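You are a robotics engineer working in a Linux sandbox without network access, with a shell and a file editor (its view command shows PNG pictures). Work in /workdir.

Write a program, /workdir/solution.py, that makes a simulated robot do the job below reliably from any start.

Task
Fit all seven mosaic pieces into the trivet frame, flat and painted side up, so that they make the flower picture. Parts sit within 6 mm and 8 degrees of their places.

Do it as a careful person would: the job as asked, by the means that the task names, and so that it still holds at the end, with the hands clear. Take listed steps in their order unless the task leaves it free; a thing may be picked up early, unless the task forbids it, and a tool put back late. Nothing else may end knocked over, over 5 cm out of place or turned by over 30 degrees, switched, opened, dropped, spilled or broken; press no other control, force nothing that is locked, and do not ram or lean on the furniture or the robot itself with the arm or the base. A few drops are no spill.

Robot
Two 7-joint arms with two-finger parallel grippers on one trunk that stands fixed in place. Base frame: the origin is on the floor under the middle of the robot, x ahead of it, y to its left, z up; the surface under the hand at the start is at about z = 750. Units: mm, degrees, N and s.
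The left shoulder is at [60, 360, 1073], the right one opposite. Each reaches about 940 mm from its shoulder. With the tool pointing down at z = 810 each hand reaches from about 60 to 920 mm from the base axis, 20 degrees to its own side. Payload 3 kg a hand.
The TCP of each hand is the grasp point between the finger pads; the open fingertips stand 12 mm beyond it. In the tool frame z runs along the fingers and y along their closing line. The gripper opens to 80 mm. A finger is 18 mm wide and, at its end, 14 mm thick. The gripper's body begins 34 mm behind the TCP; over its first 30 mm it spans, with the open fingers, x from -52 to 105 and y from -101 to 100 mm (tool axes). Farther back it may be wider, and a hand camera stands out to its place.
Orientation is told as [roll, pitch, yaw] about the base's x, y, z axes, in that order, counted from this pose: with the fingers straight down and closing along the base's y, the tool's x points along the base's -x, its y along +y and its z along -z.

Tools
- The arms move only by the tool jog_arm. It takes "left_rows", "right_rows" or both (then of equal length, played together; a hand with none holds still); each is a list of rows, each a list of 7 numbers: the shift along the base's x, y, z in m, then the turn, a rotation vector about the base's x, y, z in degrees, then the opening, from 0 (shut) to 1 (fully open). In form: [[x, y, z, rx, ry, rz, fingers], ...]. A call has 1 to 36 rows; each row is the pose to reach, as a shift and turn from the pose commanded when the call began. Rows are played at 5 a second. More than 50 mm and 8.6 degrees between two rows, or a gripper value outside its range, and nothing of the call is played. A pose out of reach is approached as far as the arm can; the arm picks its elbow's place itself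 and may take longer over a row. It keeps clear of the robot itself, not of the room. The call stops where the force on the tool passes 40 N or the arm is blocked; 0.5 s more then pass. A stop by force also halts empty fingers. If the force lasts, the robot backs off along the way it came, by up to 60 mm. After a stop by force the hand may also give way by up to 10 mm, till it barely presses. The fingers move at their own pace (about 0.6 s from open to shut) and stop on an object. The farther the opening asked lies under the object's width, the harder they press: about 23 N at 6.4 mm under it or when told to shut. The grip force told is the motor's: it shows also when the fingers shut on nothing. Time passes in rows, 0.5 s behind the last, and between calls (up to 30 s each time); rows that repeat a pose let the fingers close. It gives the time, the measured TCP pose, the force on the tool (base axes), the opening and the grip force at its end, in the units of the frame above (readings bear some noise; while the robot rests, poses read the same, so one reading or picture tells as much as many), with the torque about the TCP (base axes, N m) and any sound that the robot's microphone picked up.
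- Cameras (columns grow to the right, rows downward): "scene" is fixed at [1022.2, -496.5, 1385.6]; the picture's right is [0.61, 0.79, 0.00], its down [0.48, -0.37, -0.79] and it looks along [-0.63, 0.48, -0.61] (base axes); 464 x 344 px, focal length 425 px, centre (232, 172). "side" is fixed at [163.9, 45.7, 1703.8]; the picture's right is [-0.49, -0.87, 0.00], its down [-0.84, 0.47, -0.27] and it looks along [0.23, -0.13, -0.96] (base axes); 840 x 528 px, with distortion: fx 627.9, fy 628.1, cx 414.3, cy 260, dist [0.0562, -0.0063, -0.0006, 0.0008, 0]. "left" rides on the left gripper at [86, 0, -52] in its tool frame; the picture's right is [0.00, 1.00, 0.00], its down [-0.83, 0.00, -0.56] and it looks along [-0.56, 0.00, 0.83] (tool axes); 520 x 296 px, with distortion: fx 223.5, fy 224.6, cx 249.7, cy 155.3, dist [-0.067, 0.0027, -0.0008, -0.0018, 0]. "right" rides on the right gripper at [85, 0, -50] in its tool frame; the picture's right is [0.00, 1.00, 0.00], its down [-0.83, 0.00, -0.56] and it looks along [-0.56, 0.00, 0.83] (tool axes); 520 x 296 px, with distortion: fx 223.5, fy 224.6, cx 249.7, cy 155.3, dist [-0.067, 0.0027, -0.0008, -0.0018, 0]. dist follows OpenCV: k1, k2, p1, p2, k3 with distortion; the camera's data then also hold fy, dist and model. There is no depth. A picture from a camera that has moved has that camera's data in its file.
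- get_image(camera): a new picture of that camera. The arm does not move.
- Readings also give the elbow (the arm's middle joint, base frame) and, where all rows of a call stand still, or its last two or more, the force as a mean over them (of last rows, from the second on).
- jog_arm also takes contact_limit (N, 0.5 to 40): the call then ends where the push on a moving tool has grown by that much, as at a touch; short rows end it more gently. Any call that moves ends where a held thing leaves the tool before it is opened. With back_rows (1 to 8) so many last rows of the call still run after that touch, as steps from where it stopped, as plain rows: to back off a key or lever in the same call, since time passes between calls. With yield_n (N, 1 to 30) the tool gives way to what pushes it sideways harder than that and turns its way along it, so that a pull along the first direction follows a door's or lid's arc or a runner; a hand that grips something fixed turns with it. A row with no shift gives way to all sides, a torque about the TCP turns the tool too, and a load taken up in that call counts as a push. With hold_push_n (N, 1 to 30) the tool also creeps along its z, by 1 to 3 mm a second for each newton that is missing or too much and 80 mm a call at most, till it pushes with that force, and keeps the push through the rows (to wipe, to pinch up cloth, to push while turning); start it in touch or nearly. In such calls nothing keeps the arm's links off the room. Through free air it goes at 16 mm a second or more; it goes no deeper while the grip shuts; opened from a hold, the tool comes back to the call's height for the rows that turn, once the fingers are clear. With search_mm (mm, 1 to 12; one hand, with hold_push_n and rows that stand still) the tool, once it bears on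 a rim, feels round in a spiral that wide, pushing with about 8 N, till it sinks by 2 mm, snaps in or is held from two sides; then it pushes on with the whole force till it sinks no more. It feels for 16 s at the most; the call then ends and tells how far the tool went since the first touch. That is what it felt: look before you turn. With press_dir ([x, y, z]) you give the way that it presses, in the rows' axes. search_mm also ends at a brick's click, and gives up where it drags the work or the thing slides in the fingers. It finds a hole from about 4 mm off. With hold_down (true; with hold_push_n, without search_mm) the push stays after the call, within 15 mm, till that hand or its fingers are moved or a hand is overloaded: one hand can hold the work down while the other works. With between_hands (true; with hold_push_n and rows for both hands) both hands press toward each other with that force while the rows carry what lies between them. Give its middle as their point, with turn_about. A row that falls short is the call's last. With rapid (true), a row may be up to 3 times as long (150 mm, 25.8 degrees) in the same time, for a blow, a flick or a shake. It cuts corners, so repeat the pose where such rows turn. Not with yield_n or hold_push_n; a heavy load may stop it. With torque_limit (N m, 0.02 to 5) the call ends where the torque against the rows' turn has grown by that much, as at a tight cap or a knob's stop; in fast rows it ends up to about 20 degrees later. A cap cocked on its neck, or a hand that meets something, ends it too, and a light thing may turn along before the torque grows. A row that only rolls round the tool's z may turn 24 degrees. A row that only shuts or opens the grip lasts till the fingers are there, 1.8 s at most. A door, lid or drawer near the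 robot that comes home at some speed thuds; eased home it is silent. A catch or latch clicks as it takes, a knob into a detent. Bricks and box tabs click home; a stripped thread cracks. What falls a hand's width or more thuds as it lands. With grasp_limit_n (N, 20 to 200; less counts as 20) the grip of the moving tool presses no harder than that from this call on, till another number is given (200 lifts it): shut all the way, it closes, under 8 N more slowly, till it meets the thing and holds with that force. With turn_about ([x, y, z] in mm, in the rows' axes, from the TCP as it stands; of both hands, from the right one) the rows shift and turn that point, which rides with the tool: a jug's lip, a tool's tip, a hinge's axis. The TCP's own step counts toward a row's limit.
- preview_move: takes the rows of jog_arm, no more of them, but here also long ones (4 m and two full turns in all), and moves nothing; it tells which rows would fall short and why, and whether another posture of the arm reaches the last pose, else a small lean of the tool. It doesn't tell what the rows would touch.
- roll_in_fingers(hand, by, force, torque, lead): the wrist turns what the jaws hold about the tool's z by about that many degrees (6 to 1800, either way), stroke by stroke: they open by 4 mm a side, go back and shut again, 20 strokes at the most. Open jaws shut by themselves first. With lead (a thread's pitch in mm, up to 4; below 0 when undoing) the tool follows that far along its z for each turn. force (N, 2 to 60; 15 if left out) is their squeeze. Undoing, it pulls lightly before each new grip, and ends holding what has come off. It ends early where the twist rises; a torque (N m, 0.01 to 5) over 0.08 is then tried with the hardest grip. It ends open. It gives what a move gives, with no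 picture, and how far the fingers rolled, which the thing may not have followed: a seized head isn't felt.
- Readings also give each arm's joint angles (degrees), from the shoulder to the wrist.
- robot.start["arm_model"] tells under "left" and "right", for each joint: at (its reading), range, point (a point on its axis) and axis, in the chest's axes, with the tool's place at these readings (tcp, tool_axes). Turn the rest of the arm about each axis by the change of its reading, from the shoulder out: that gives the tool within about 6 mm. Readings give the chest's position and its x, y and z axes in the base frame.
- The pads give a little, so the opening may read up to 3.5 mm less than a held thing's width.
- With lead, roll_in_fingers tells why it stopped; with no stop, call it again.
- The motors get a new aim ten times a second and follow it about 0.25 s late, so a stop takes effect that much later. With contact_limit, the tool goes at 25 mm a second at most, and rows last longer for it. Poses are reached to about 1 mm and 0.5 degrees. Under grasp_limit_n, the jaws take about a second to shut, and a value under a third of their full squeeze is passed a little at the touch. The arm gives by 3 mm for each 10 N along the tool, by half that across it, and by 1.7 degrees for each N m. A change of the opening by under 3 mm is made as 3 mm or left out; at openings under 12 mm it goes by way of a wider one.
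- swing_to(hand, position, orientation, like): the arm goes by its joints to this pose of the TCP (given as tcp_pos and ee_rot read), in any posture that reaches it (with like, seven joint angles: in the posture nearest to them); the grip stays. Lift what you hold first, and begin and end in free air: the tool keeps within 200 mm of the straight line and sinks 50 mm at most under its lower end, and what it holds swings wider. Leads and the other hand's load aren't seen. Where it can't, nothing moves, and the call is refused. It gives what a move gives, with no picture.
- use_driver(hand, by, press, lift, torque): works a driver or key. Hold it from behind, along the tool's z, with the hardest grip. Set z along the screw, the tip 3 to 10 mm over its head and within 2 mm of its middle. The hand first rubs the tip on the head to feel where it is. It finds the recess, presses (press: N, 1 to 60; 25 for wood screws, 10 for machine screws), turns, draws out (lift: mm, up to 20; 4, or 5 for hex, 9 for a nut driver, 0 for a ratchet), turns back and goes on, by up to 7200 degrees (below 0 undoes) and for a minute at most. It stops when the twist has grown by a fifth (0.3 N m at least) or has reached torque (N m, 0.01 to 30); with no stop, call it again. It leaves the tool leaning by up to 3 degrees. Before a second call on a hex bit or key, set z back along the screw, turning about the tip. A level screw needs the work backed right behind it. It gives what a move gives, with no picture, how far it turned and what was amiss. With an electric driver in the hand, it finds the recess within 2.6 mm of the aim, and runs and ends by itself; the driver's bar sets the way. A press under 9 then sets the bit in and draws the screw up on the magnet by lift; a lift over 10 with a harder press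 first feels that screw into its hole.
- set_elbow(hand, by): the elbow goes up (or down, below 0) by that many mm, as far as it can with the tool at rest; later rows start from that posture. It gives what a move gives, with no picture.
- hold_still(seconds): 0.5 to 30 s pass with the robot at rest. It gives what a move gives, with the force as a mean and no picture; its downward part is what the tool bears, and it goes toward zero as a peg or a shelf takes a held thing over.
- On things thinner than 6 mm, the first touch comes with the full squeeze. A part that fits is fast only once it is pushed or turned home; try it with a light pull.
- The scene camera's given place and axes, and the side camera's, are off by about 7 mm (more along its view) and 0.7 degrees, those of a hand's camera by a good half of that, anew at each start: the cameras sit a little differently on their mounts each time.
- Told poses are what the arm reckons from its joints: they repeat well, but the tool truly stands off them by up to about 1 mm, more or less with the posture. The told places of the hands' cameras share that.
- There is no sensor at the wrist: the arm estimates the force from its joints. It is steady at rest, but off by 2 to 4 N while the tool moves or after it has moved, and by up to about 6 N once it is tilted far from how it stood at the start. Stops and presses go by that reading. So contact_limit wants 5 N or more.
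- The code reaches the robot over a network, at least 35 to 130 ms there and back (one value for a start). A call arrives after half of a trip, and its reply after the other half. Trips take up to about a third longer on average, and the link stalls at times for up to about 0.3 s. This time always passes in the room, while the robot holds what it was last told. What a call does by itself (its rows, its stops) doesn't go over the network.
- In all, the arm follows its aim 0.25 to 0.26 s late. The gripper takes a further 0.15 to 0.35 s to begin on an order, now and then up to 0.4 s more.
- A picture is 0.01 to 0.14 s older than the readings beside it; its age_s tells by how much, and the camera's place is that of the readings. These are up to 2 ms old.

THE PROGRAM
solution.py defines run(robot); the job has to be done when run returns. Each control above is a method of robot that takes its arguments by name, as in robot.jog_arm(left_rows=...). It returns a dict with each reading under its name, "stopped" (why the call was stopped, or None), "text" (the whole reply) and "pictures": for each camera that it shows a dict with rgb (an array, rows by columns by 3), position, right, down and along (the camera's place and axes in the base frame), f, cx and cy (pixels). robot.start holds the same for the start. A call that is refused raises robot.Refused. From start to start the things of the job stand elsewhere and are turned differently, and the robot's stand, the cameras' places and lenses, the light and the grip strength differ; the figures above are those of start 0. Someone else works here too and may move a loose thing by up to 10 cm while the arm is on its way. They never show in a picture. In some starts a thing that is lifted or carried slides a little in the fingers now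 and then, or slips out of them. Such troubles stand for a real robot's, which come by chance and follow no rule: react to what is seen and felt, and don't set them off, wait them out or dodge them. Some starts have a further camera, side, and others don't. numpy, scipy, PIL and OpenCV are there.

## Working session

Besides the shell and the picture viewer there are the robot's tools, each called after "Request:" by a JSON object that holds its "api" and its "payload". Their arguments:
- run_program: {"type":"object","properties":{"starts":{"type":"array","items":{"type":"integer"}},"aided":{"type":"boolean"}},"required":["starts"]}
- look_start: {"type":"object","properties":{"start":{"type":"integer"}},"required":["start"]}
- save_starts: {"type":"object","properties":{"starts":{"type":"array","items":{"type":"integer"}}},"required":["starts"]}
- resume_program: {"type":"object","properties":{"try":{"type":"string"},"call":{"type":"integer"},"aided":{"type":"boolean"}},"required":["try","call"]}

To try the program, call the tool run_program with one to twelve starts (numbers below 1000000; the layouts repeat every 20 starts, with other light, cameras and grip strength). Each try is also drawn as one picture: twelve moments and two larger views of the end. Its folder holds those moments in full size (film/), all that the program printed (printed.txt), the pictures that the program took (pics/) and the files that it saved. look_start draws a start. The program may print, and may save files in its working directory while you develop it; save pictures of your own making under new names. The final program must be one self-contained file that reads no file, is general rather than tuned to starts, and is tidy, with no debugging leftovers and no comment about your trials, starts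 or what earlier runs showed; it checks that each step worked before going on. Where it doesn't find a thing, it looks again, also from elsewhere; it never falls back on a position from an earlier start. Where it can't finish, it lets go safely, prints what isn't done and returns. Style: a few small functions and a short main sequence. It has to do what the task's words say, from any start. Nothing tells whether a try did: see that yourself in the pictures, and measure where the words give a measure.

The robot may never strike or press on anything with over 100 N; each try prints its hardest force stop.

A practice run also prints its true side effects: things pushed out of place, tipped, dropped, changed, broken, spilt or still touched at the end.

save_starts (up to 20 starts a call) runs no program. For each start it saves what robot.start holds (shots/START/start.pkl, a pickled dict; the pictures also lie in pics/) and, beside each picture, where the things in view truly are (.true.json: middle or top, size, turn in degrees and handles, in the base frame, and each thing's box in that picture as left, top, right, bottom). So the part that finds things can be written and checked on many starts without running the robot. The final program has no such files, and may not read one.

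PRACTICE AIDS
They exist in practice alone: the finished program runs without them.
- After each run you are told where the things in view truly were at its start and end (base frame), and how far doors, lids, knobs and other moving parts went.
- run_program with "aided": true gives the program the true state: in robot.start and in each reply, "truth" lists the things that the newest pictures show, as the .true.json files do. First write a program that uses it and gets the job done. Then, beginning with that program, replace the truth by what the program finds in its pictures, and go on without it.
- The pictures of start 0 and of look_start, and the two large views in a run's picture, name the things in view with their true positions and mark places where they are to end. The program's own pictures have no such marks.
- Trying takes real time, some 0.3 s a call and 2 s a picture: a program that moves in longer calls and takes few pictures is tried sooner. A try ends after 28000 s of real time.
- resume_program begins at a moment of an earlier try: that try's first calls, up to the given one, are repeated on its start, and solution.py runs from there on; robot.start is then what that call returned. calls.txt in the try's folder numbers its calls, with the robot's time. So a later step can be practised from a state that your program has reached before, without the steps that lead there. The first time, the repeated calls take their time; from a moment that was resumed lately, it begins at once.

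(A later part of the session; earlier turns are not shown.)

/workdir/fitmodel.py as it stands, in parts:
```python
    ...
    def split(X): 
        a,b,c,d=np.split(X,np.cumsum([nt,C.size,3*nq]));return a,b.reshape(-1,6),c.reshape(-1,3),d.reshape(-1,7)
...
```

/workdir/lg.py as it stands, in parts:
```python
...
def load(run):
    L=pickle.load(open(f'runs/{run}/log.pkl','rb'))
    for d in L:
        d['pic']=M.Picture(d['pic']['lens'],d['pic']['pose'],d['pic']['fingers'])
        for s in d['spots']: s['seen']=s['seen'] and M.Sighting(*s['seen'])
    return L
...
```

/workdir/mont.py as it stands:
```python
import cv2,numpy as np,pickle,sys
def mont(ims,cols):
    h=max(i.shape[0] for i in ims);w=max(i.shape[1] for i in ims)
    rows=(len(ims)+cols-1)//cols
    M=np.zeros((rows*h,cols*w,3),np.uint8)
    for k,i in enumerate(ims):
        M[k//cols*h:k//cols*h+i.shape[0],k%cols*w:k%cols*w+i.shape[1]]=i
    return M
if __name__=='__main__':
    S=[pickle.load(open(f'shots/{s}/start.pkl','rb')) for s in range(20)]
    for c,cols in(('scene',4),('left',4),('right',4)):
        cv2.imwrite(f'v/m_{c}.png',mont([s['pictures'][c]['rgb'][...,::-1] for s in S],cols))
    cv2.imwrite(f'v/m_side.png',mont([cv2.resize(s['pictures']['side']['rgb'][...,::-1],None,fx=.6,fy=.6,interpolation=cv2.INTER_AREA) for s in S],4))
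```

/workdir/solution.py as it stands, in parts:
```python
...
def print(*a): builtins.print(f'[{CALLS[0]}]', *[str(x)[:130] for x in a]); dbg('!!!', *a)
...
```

View /workdir/v/a.png

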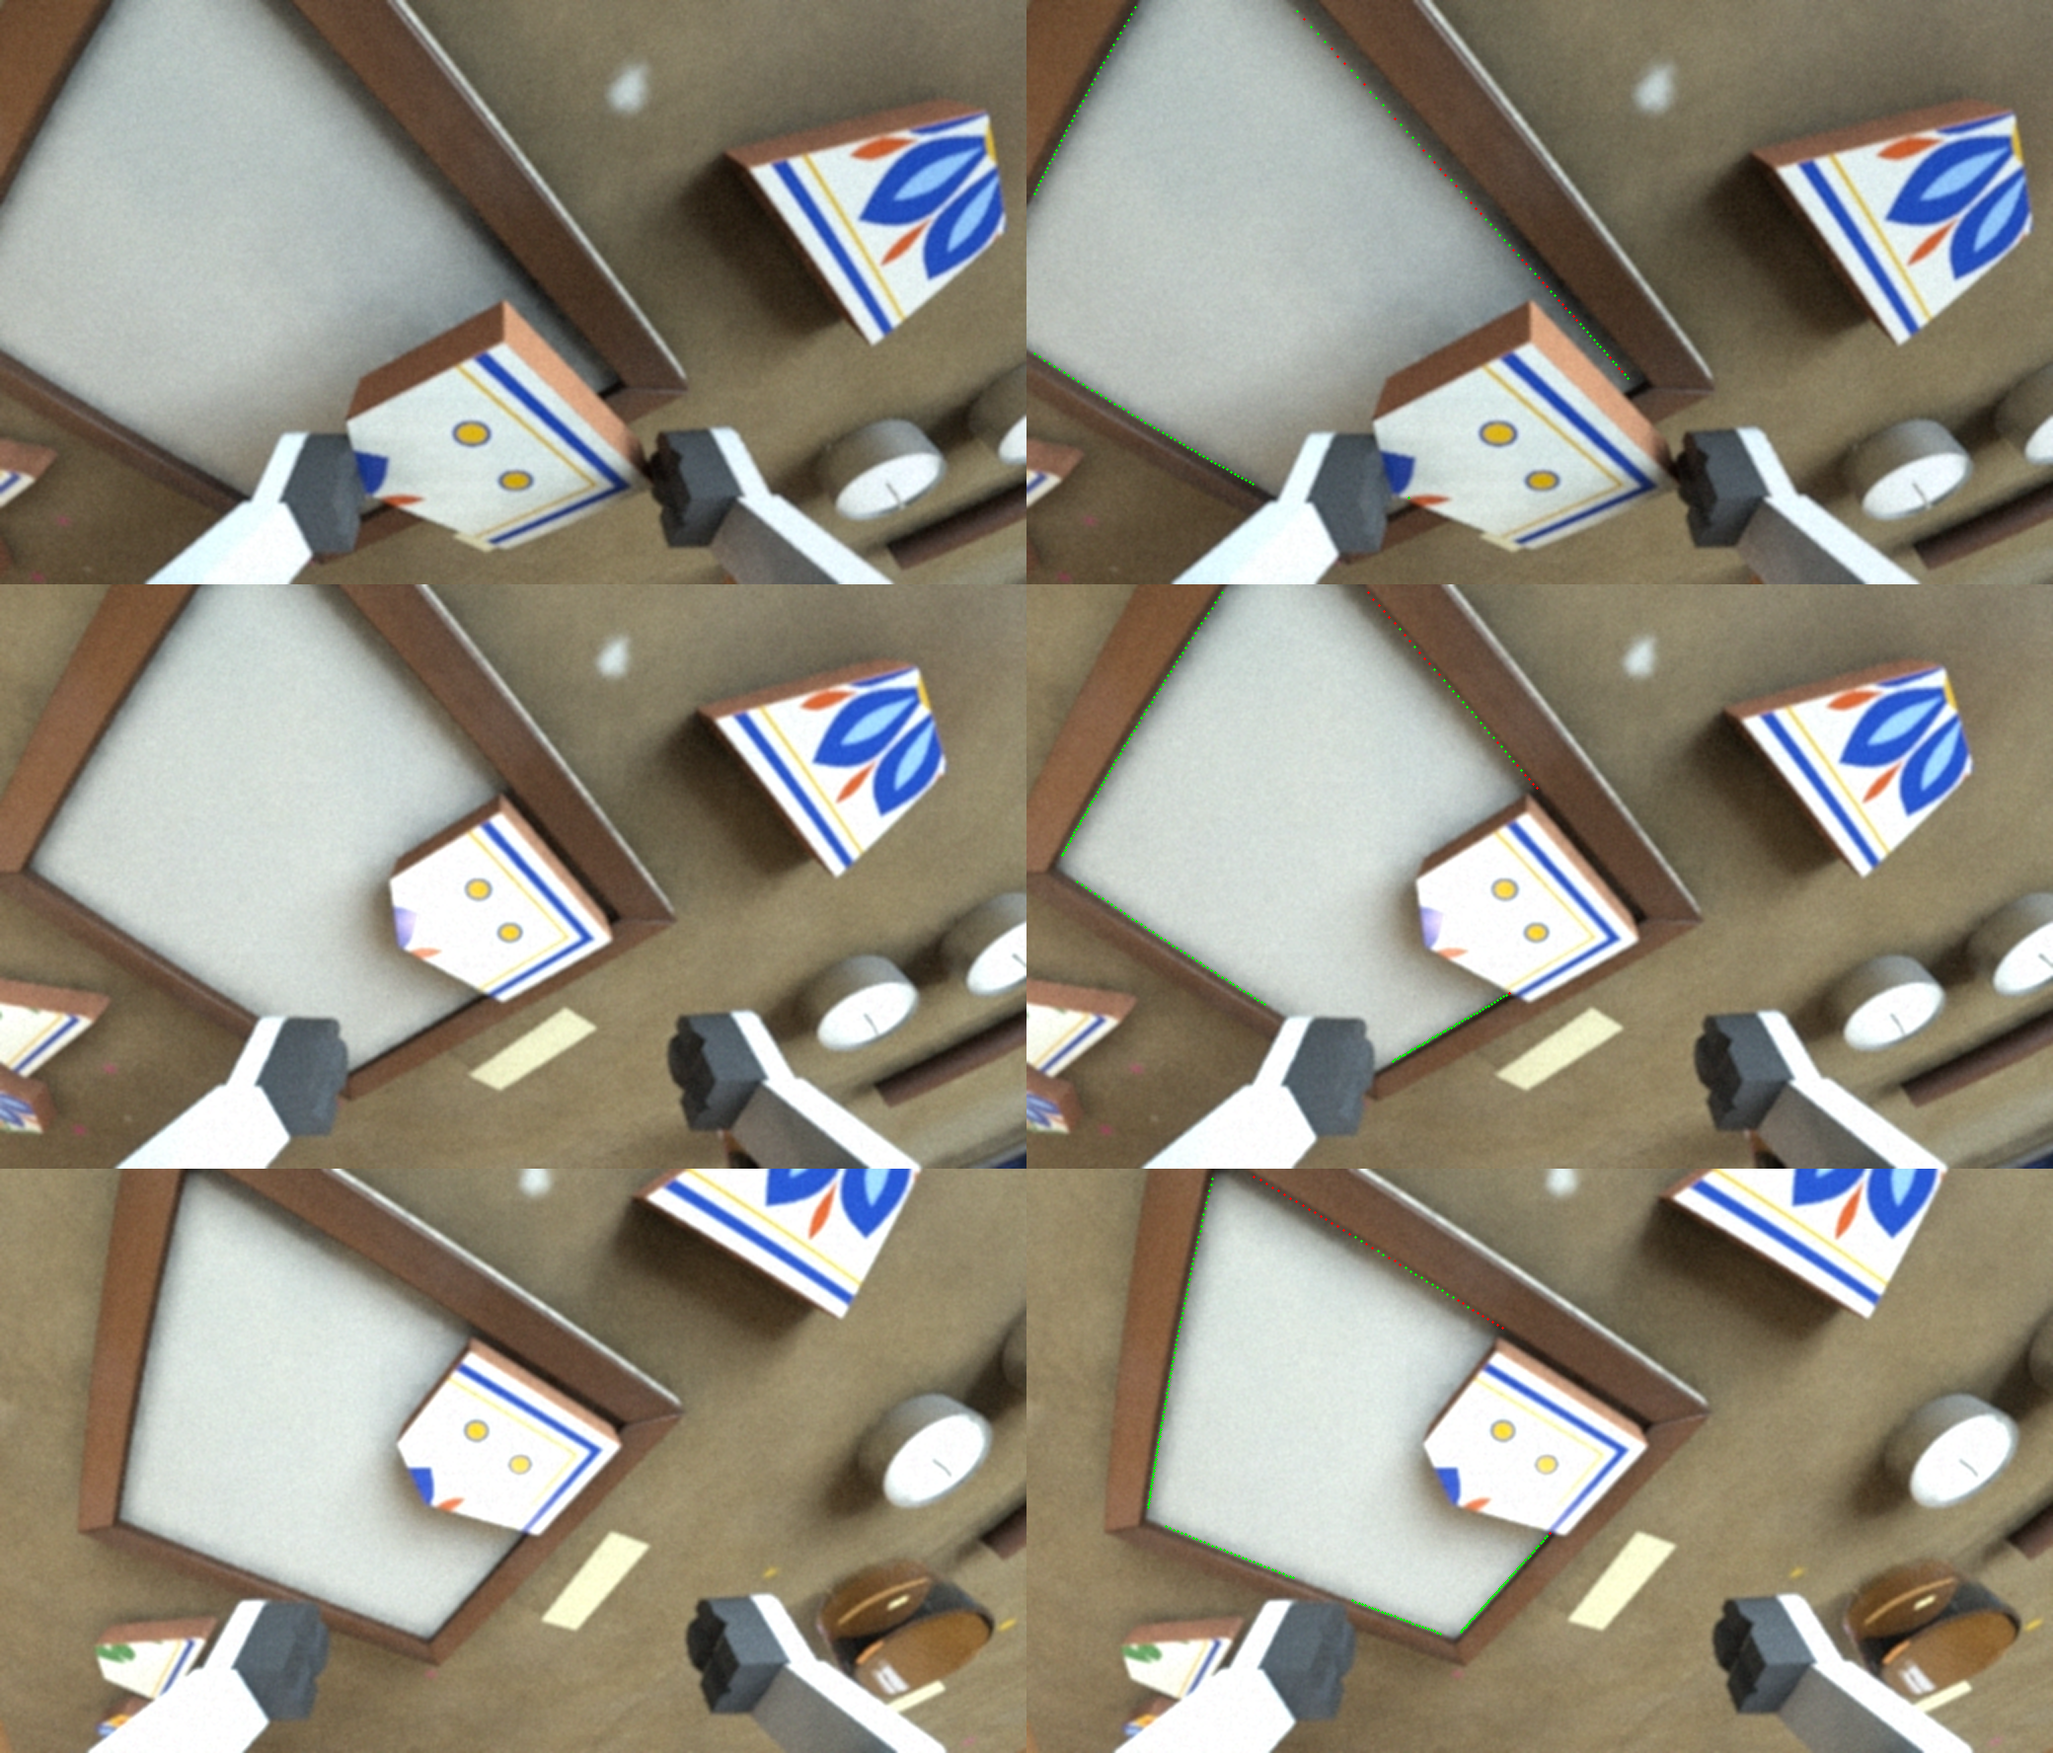

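View /workdir/v/b.png

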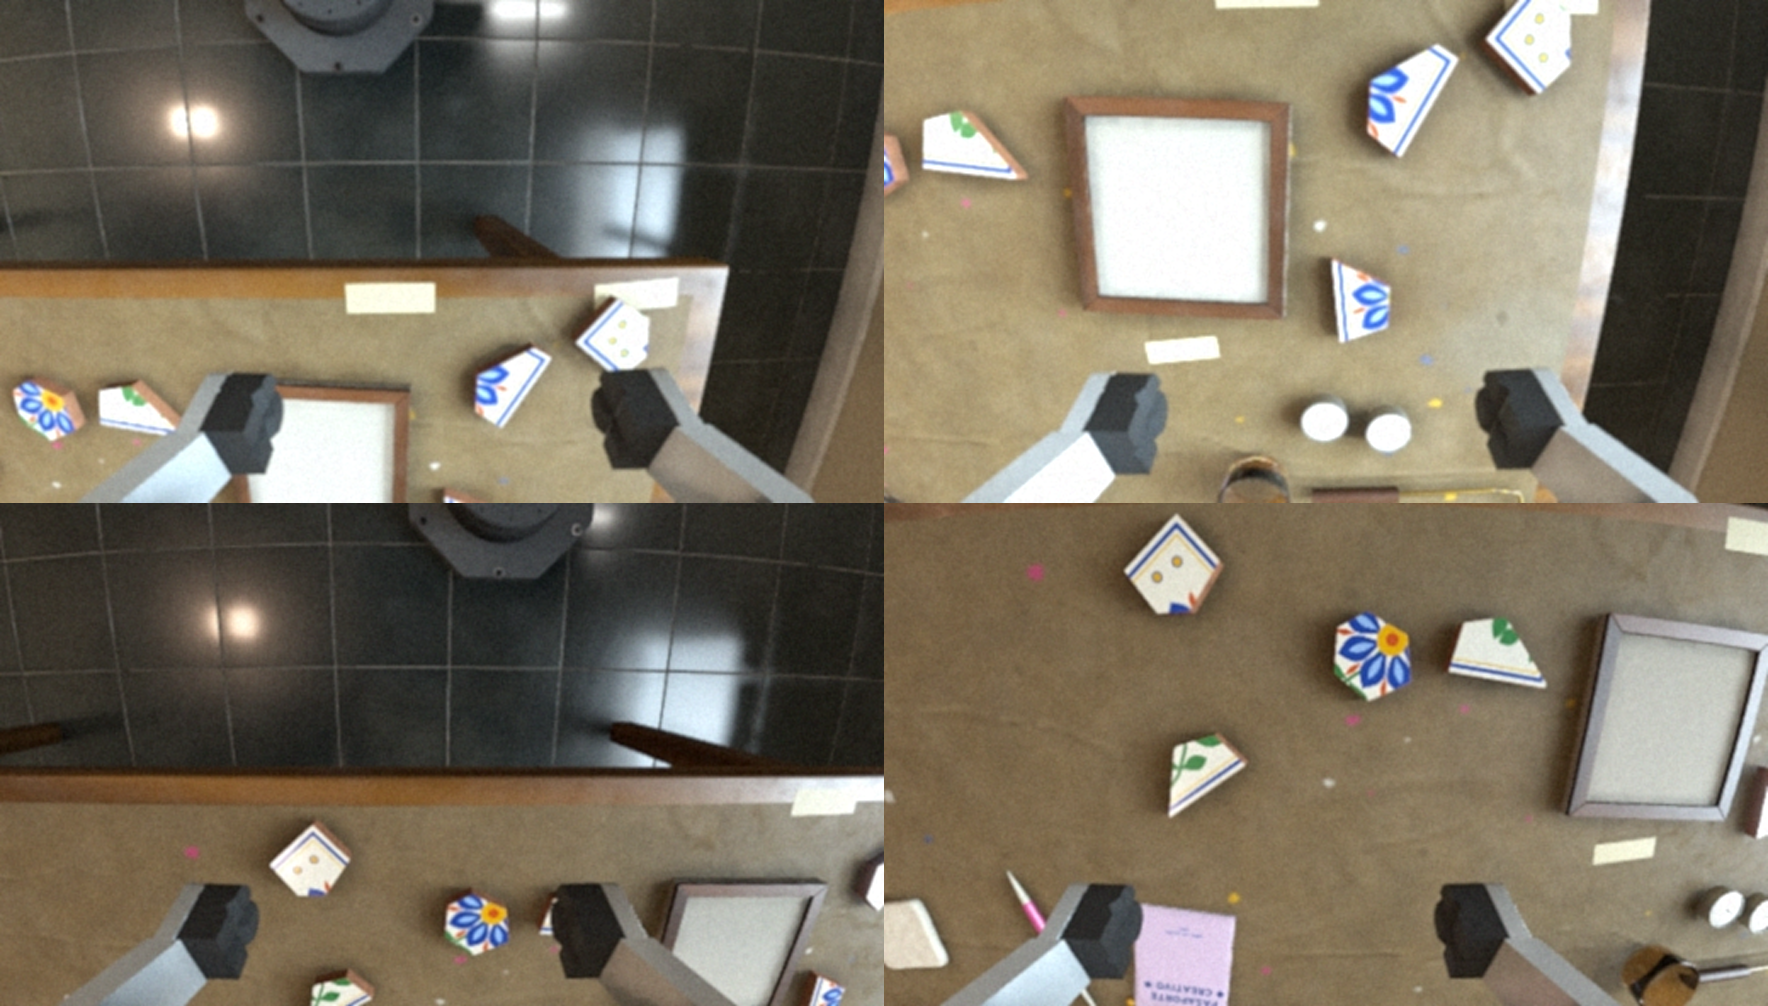

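```bash
cd /workdir && for s in 10 11; do echo "=== $s"; grep -v "ease\|width\|entry" runs/011_start$s/dbg.txt | awk '/SURVEY/{c++} c>=1' | grep -v "^    [a-z]* [a-z]* (.*tilt.*) $\|^    [a-z]* (.*) $" | cut -c1-150 | head -42; done
```

```text
=== 10
[42] SURVEY 
    flower centre (587.1,4.7,762.0 yaw -20.7 tilt 0.0) []
[42] t=99.4 GRASP trivet frame left cost 0.0 w 12.5 grip (-72.8,0.0,9.3 yaw 90.0 tilt 0.0) to place
    pic16 trivet frame  1.00/1.00 n244 [ 1.8 -1.4 -0.3  0.5 -0.4  0.2] (748.8,-9.4,761.7 yaw -76.7 tilt 0.6)
    pic17 trivet frame  1.00/1.00 n323 [-0.1  0.  -0.3  0.2 -0.3  0. ] (723.0,16.0,761.7 yaw -76.9 tilt 0.3)
[53] t=123.2 GRASP two dots left cost 1.5 w 63.3 grip (-2.6,2.2,6.5 yaw 50.0 tilt 0.0) to place
!!! The two dots isn't seen where it was expected.
[67] SURVEY 
    flower centre (580.2,4.6,762.0 yaw -20.0 tilt 0.0) []
[67] t=157.8 GRASP two dots left cost 6.7 w 55.8 grip (0.0,-0.7,6.5 yaw 0.0 tilt 0.0) to place
    pic23 two dots      0.88/1.00 n299 [-0.5  0.2  0.6 -0.4 -0.4  0. ] (825.7,213.8,762.6 yaw -64.5 tilt 0.6)
    pic24 two dots      0.99/0.98 n301 [-0.5 -0.3 -1.   0.4 -0.1 -0.2] (748.7,66.3,791.9 yaw -77.1 tilt 0.5)
    pic24 trivet frame  0.93/0.93 n196 [ 0.8 -4.  -1.   0.4  0.3 -0.4] (722.5,12.9,761.0 yaw -77.4 tilt 0.5)
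    [80] stop: stopped in row 2 (left hand): the force on the tool changed by as much as was asked; the c [-0.  -0.3  1.2 -0.2 -0.1 -0.3] [0.2, 0.5, 0
    pic25 trivet frame  0.99/0.99 n205 [-0.2  2.9 -0.   0.  -0.1  0.3] (722.3,15.7,762.0 yaw -77.1 tilt 0.1)
    pic25 two dots      0.99/0.99 n336 [ 0.3  0.2  0.5 -0.4 -0.4 -0.1] (750.9,62.9,769.8 yaw -77.4 tilt 0.2)
    LAID
    pic26 trivet frame  0.97/0.97 n159 [ 0.7 -0.1 -1.   0.2 -0.1  0.1] (723.0,15.7,761.0 yaw -76.9 tilt 0.3)
    pic26 two dots      1.00/1.00 n341 [-0.  -0.1 -0.1  0.5  0.1  0.3] (750.9,62.8,769.7 yaw -77.2 tilt 0.6)
    LAID
    pic27 trivet frame  0.97/0.97 n224 [-0.5  0.1 -0.3  0.2 -0.1 -0. ] (722.5,15.7,761.7 yaw -77.0 tilt 0.2)
    pic27 two dots      1.00/0.99 n340 [ 0.1 -0.  -0.3 -0.7 -0.2 -0.3] (751.0,62.8,769.4 yaw -77.4 tilt 0.3)
    LAID
[87] t=194.4 GRASP two dots left cost 4.1 w 55.8 grip (0.0,-0.7,6.5 yaw 0.0 tilt 0.0) to place
    pic28 two dots      0.99/1.00 n339 [ 0.  -0.  -0.1 -0.2  0.3 -0.1] (751.0,62.8,769.3 yaw -77.5 tilt 0.3)
    pic29 two dots      0.98/0.97 n300 [-0.6 -0.   0.6  0.2 -0.4  0. ] (749.1,66.2,793.0 yaw -77.0 tilt 0.4)
    pic29 trivet frame  0.94/0.94 n196 [ 0.3 -3.  -0.7  0.4  0.3 -0.3] (722.8,12.7,761.3 yaw -77.3 tilt 0.5)
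    pic30 trivet frame  0.72/0.72 n149 [ 0.7 -0.3 -0.3 -0.1 -0.1  0.3] (723.5,12.4,761.7 yaw -77.0 tilt 0.1)
    pic30 two dots      0.99/1.00 n336 [ 0.9  0.5 -0.2 -0.7 -0.4  0.2] (751.7,63.1,769.3 yaw -77.1 tilt 0.3)
    LAID two d[-0.5  0.6 -0. ]
[102] t=212.2 GRASP three dots left cost 0.4 w 60.2 grip (3.6,-3.6,6.5 yaw 44.9 tilt 0.0) to place
    pic31 three dots    1.00/1.00 n349 [-0.7  0.3 -0.3 -0.2 -0.3  0.2] (671.7,264.1,761.7 yaw -167.9 tilt 0.4)
    pic32 three dots    0.98/0.95 n324 [-0.4 -0.5  0.   0.2  0.   0. ] (693.7,-38.5,792.6 yaw -77.2 tilt 0.3)
    pic32 trivet frame  0.80/0.69 n302 [ 0.1 -0.9 -0.1  0.3 -0.4  0.5] (723.6,11.5,761.9 yaw -76.5 tilt 0.5)
    [112] stop: stopped in row 6 (left hand): the force on the tool changed by as much as was asked; the c [ 1.  -0.3  3.2 -0.1 -0.2  0.1] [1.2, -0.1,
    pic33 three dots    0.98/0.96 n325 [-0.1  0.4  0.5  0.  -0.1  0. ] (694.9,-37.9,793.5 yaw -76.3 tilt 0.2)
    pic33 trivet frame  0.79/0.67 n302 [ 0.5  0.8  0.4  0.3 -0.5 -0.1] (724.1,12.3,762.4 yaw -76.5 tilt 0.6)
    [117] stop: stopped in row 6 (left hand): the force on the tool changed by as much as was asked; the c [ 0.8 -0.6  3.2  0.  -0.1 -0.3] [0.1, 1.5, 
    pic34 three dots    0.99/0.97 n325 [ 0.3  0.  -0.2 -0.1 -0.  -0. ] (695.4,-37.7,792.5 yaw -76.9 tilt 0.1)
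    pic34 trivet frame  0.84/0.82 n306 [ 0.2  0.   0.1  0.2 -0.7 -0.2] (724.3,12.4,762.1 yaw -76.7 tilt 0.7)
    [122] stop: stopped in row 6 (left hand): the force on the tool changed by as much as was asked; the c [ 0.5  0.2  3.4 -0.1  0.1 -0.1] [0.6, 0.8, 
!!! The three dots doesn't go in.
=== 11
[42] SURVEY 
    flower centre (537.4,-136.4,762.0 yaw -157.5 tilt 0.0) []
[42] t=102.5 GRASP two dots right cost 4.9 w 63.3 grip (-2.6,2.2,6.5 yaw -130.0 tilt 0.0) to place
    pic16 two dots      0.99/0.99 n339 [-0.8  0.5 -0.1 -0.1 -0.2 -0.1] (594.6,-359.7,761.9 yaw 142.3 tilt 0.2)
    pic17 two dots      0.98/0.95 n316 [ 0.4  0.2 -0.9 -2.8 -2.   0.1] (748.7,16.2,789.4 yaw -93.9 tilt 3.3)
    pic17 trivet frame  0.97/0.97 n224 [-0.5  1.1  0.4  0.1  0.2  0. ] (706.6,-22.6,762.4 yaw -93.6 tilt 0.2)
    pic18 trivet frame  0.95/0.95 n218 [ 0.3  0.2  0.4  0.1  0.1 -0.1] (706.9,-22.4,762.4 yaw -93.7 tilt 0.2)
    pic18 two dots      0.99/0.98 n337 [-1.2 -3.  -0.6 -0.1 -0.1 -2.6] (746.3,14.4,769.7 yaw -96.3 tilt 0.1)
    LAID
    pic19 trivet frame  0.99/0.99 n165 [-0.1 -1.1  0.4 -0.1  0.1 -0.1] (706.8,-23.5,762.4 yaw -93.8 tilt 0.1)
    pic19 two dots      1.00/1.00 n341 [-0.  -1.2  0.4  0.1  0.1  0.2] (746.3,13.2,770.1 yaw -96.0 tilt 0.3)
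    LAID
    pic20 trivet frame  0.97/0.97 n250 [-0.4  0.   0.4  0.1  0.   0.1] (706.3,-23.5,762.4 yaw -93.7 tilt 0.1)
    pic20 two dots      0.98/1.00 n333 [-0.1 -0.1 -0.2  0.1 -0.3 -0. ] (746.1,13.0,770.0 yaw -96.1 tilt 0.2)
    LAID
[62] t=141.6 GRASP two dots left cost 4.7 w 63.3 grip (-2.6,2.2,6.5 yaw 50.0 tilt 0.0) to place
    pic21 two dots      0.99/1.00 n336 [ 0.3  0.   0.1 -0.2 -0.  -0. ] (746.5,13.1,770.1 yaw -96.1 tilt 0.1)
    pic22 two dots      0.98/0.95 n319 [ 0.   0.1  0.3  0.  -0.2  0.2] (747.8,16.5,791.0 yaw -93.6 tilt 0.2)
    pic22 trivet frame  0.93/0.93 n166 [-0.6 -3.2 -0.4  0.4  0.  -0.2] (705.7,-26.7,761.6 yaw -93.9 tilt 0.4)
    pic23 trivet frame  0.82/0.82 n190 [  0.3  -0.    0.1  -0.6  -1.5 179.9] (706.0,-26.7,762.1 yaw 86.0 tilt 1.0)
    pic23 two dots      1.00/0.99 n340 [ 0.4  0.6  0.1 -0.4 -0.1 -0.2] (747.2,13.7,769.9 yaw -94.1 tilt 0.1)
    LAID two d[-0.7  0.1 -0.1]
[77] t=160.5 GRASP three dots right cost 1.1 w 60.2 grip (3.6,-3.6,6.5 yaw 44.9 tilt 0.0) to place
    pic24 three dots    0.86/1.00 n299 [ 0.9  1.7  0.2  0.1 -0.1 -0.2] (581.0,135.7,762.2 yaw 25.8 tilt 0.2)
    pic25 three dots    0.99/0.98 n327 [-0.2  0.7  0.3  0.3 -0.1  0.1] (663.6,-65.0,792.3 yaw -93.6 tilt 0.5)
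    pic25 trivet frame  0.90/0.83 n453 [ 0.9  1.7  0.2 -0.3 -0.3  0.2] (706.9,-24.9,762.2 yaw -93.8 tilt 0.4)
    [88] stop: stopped in row 5 (right hand): the force on the tool changed by as much as was asked; the  [-0.3 -0.1  3.1  0.  -0.1 -0.3] [0.5, -0.6, 
    pic26 three dots    0.99/0.99 n328 [ 0.2  0.2  0.  -0.  -0.  -0. ] (665.1,-63.8,790.8 yaw -93.6 tilt 0.0)
    pic26 trivet frame  0.90/0.83 n450 [-0.   0.2  0.2 -0.3 -0.3  0.1] (706.9,-24.8,762.2 yaw -93.7 tilt 0.4)
    [93] stop: stopped in row 6 (right hand): the force on the tool changed by as much as was asked; the  [ 0.  -0.1  3.4 -0.1 -0.1  0.1] [-0.9, 0.3, 
    pic27 three dots    0.99/0.99 n329 [-0.2  0.1 -0.   0.   0.  -0. ] (664.8,-63.8,790.3 yaw -93.6 tilt 0.1)
    pic27 trivet frame  0.88/0.79 n439 [ 0.1 -0.4  0.1 -0.1 -0.3  0.4] (707.0,-25.1,762.1 yaw -93.3 tilt 0.4)
    [98] stop: stopped in row 6 (right hand): the force on the tool changed by as much as was asked; the  [ 0.1  0.   3.2 -0.1  0.1  0.2] [-0.8, -0.6,
!!! The three dots doesn't go in.
    [102] stop: stopped in row 13 (right hand): the force on the tool changed by as much as was asked; the [-0.1  0.1  4.1  0.1 -0.2  0.1] [-0.8, 0.3,
[114] SURVEY 
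    flower centre (537.6,-136.3,762.0 yaw -157.7 tilt 0.0) ['two dots']
[114] t=238.9 GRASP three dots left cost 1.2 w 56.6 grip (0.0,2.2,6.5 yaw 0.0 tilt 0.0) to place
    pic32 three dots    1.00/1.00 n349 [ 0.7  1.  -0.  -0.1 -0.1 -0.2] (581.0,135.0,762.0 yaw 25.7 tilt 0.1)
    pic33 three dots    1.00/1.00 n318 [-0.2 -0.2  1.   0.   0.2  0.3] (664.9,-67.2,790.8 yaw -92.8 tilt 0.3)
    pic33 trivet frame  0.91/0.88 n274 [-0.5  2.3  0.8 -0.2  0.1 -0.2] (706.5,-26.0,762.8 yaw -93.5 tilt 0.2)
    [125] stop: stopped in row 6 (left hand): the force on the tool changed by as much as was asked; the c [ 0.5 -0.6  2.5  0.  -0.2 -0.1] [1.2, 2.3, 
```

```bash
cd /workdir && cat > chroma.py <<'EOF'
import lg,cv2,numpy as np,sys
from mont import mont
ims=[]
cache={}
for a in sys.argv[1:]:
    r,k=a.split(':');k=int(k)
    if r not in cache: cache[r]=lg.load(r)
    p=cache[r][k]['pic'];rgb=p.rgb
    c=rgb[...,0]-rgb[...,1]
    l=np.log(rgb[...,0]+8)-np.log(rgb[...,1]+8)
    g=lambda x:np.repeat(np.clip(x,0,255).astype(np.uint8)[...,None],3,2)
    ims+=[p.lens['rgb'][...,::-1],g(80+c*3.5),g(80+l*350)]
cv2.imwrite('v/a.png',mont(ims,3))
EOF
python chroma.py 011_start2:30 011_start10:24 011_start10:32 011_start11:22 011_start11:25 011_start2:15
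```

```text
(no output)
```

View /workdir/v/a.png

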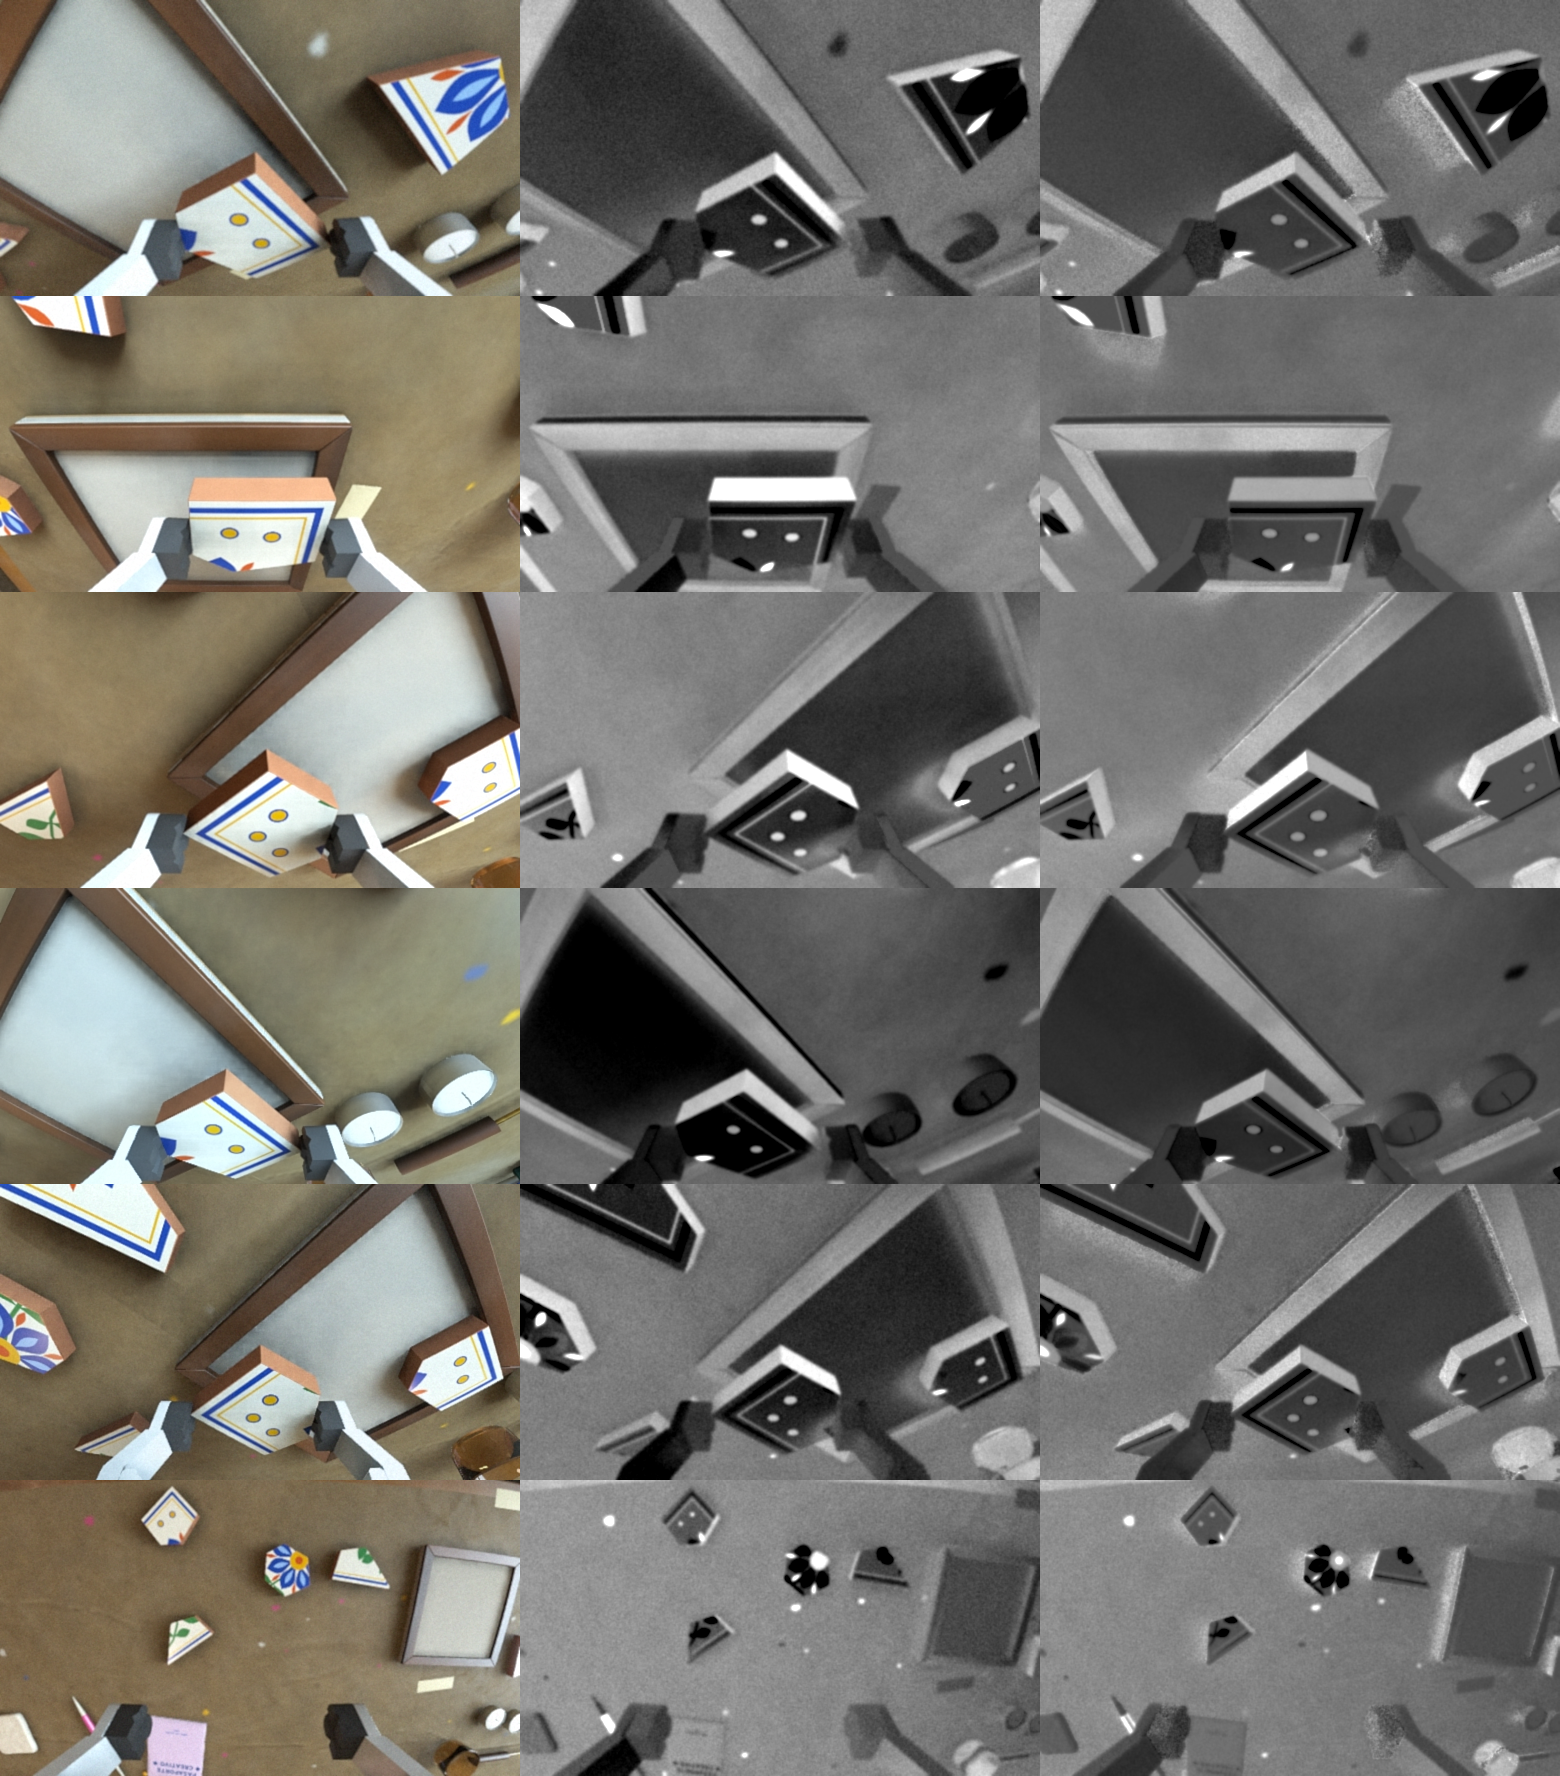

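```bash
cd /workdir && cat draw.py && python lg.py 011_start10 24:1 25:0 && python - <<'EOF'
import cv2
a=cv2.imread('/workdir/v/a.png');print(a.shape)
cv2.imwrite('/workdir/v/a.png',a[:, :][100:])
EOF
```

```text
import cv2,numpy as np
def overlay(pic,items,S,k=3):
    im=cv2.resize(pic.lens['rgb'][...,::-1],None,fx=k,fy=k,interpolation=cv2.INTER_CUBIC)
    for edges,seen,solids in items:
        sh=pic.visible(edges,seen.pose,solids)
        for p in pic.project(S.apply(seen.pose,sh.points)): cv2.circle(im,tuple(int(v) for v in np.round((p+.5)*k-.5)),1,(0,0,255),-1)
        for p in pic.project(S.apply(seen.pose,seen.points)): cv2.circle(im,tuple(int(v) for v in np.round((p+.5)*k-.5)),1,(0,255,0),-1)
    return im
(1184, 2080, 3)
```

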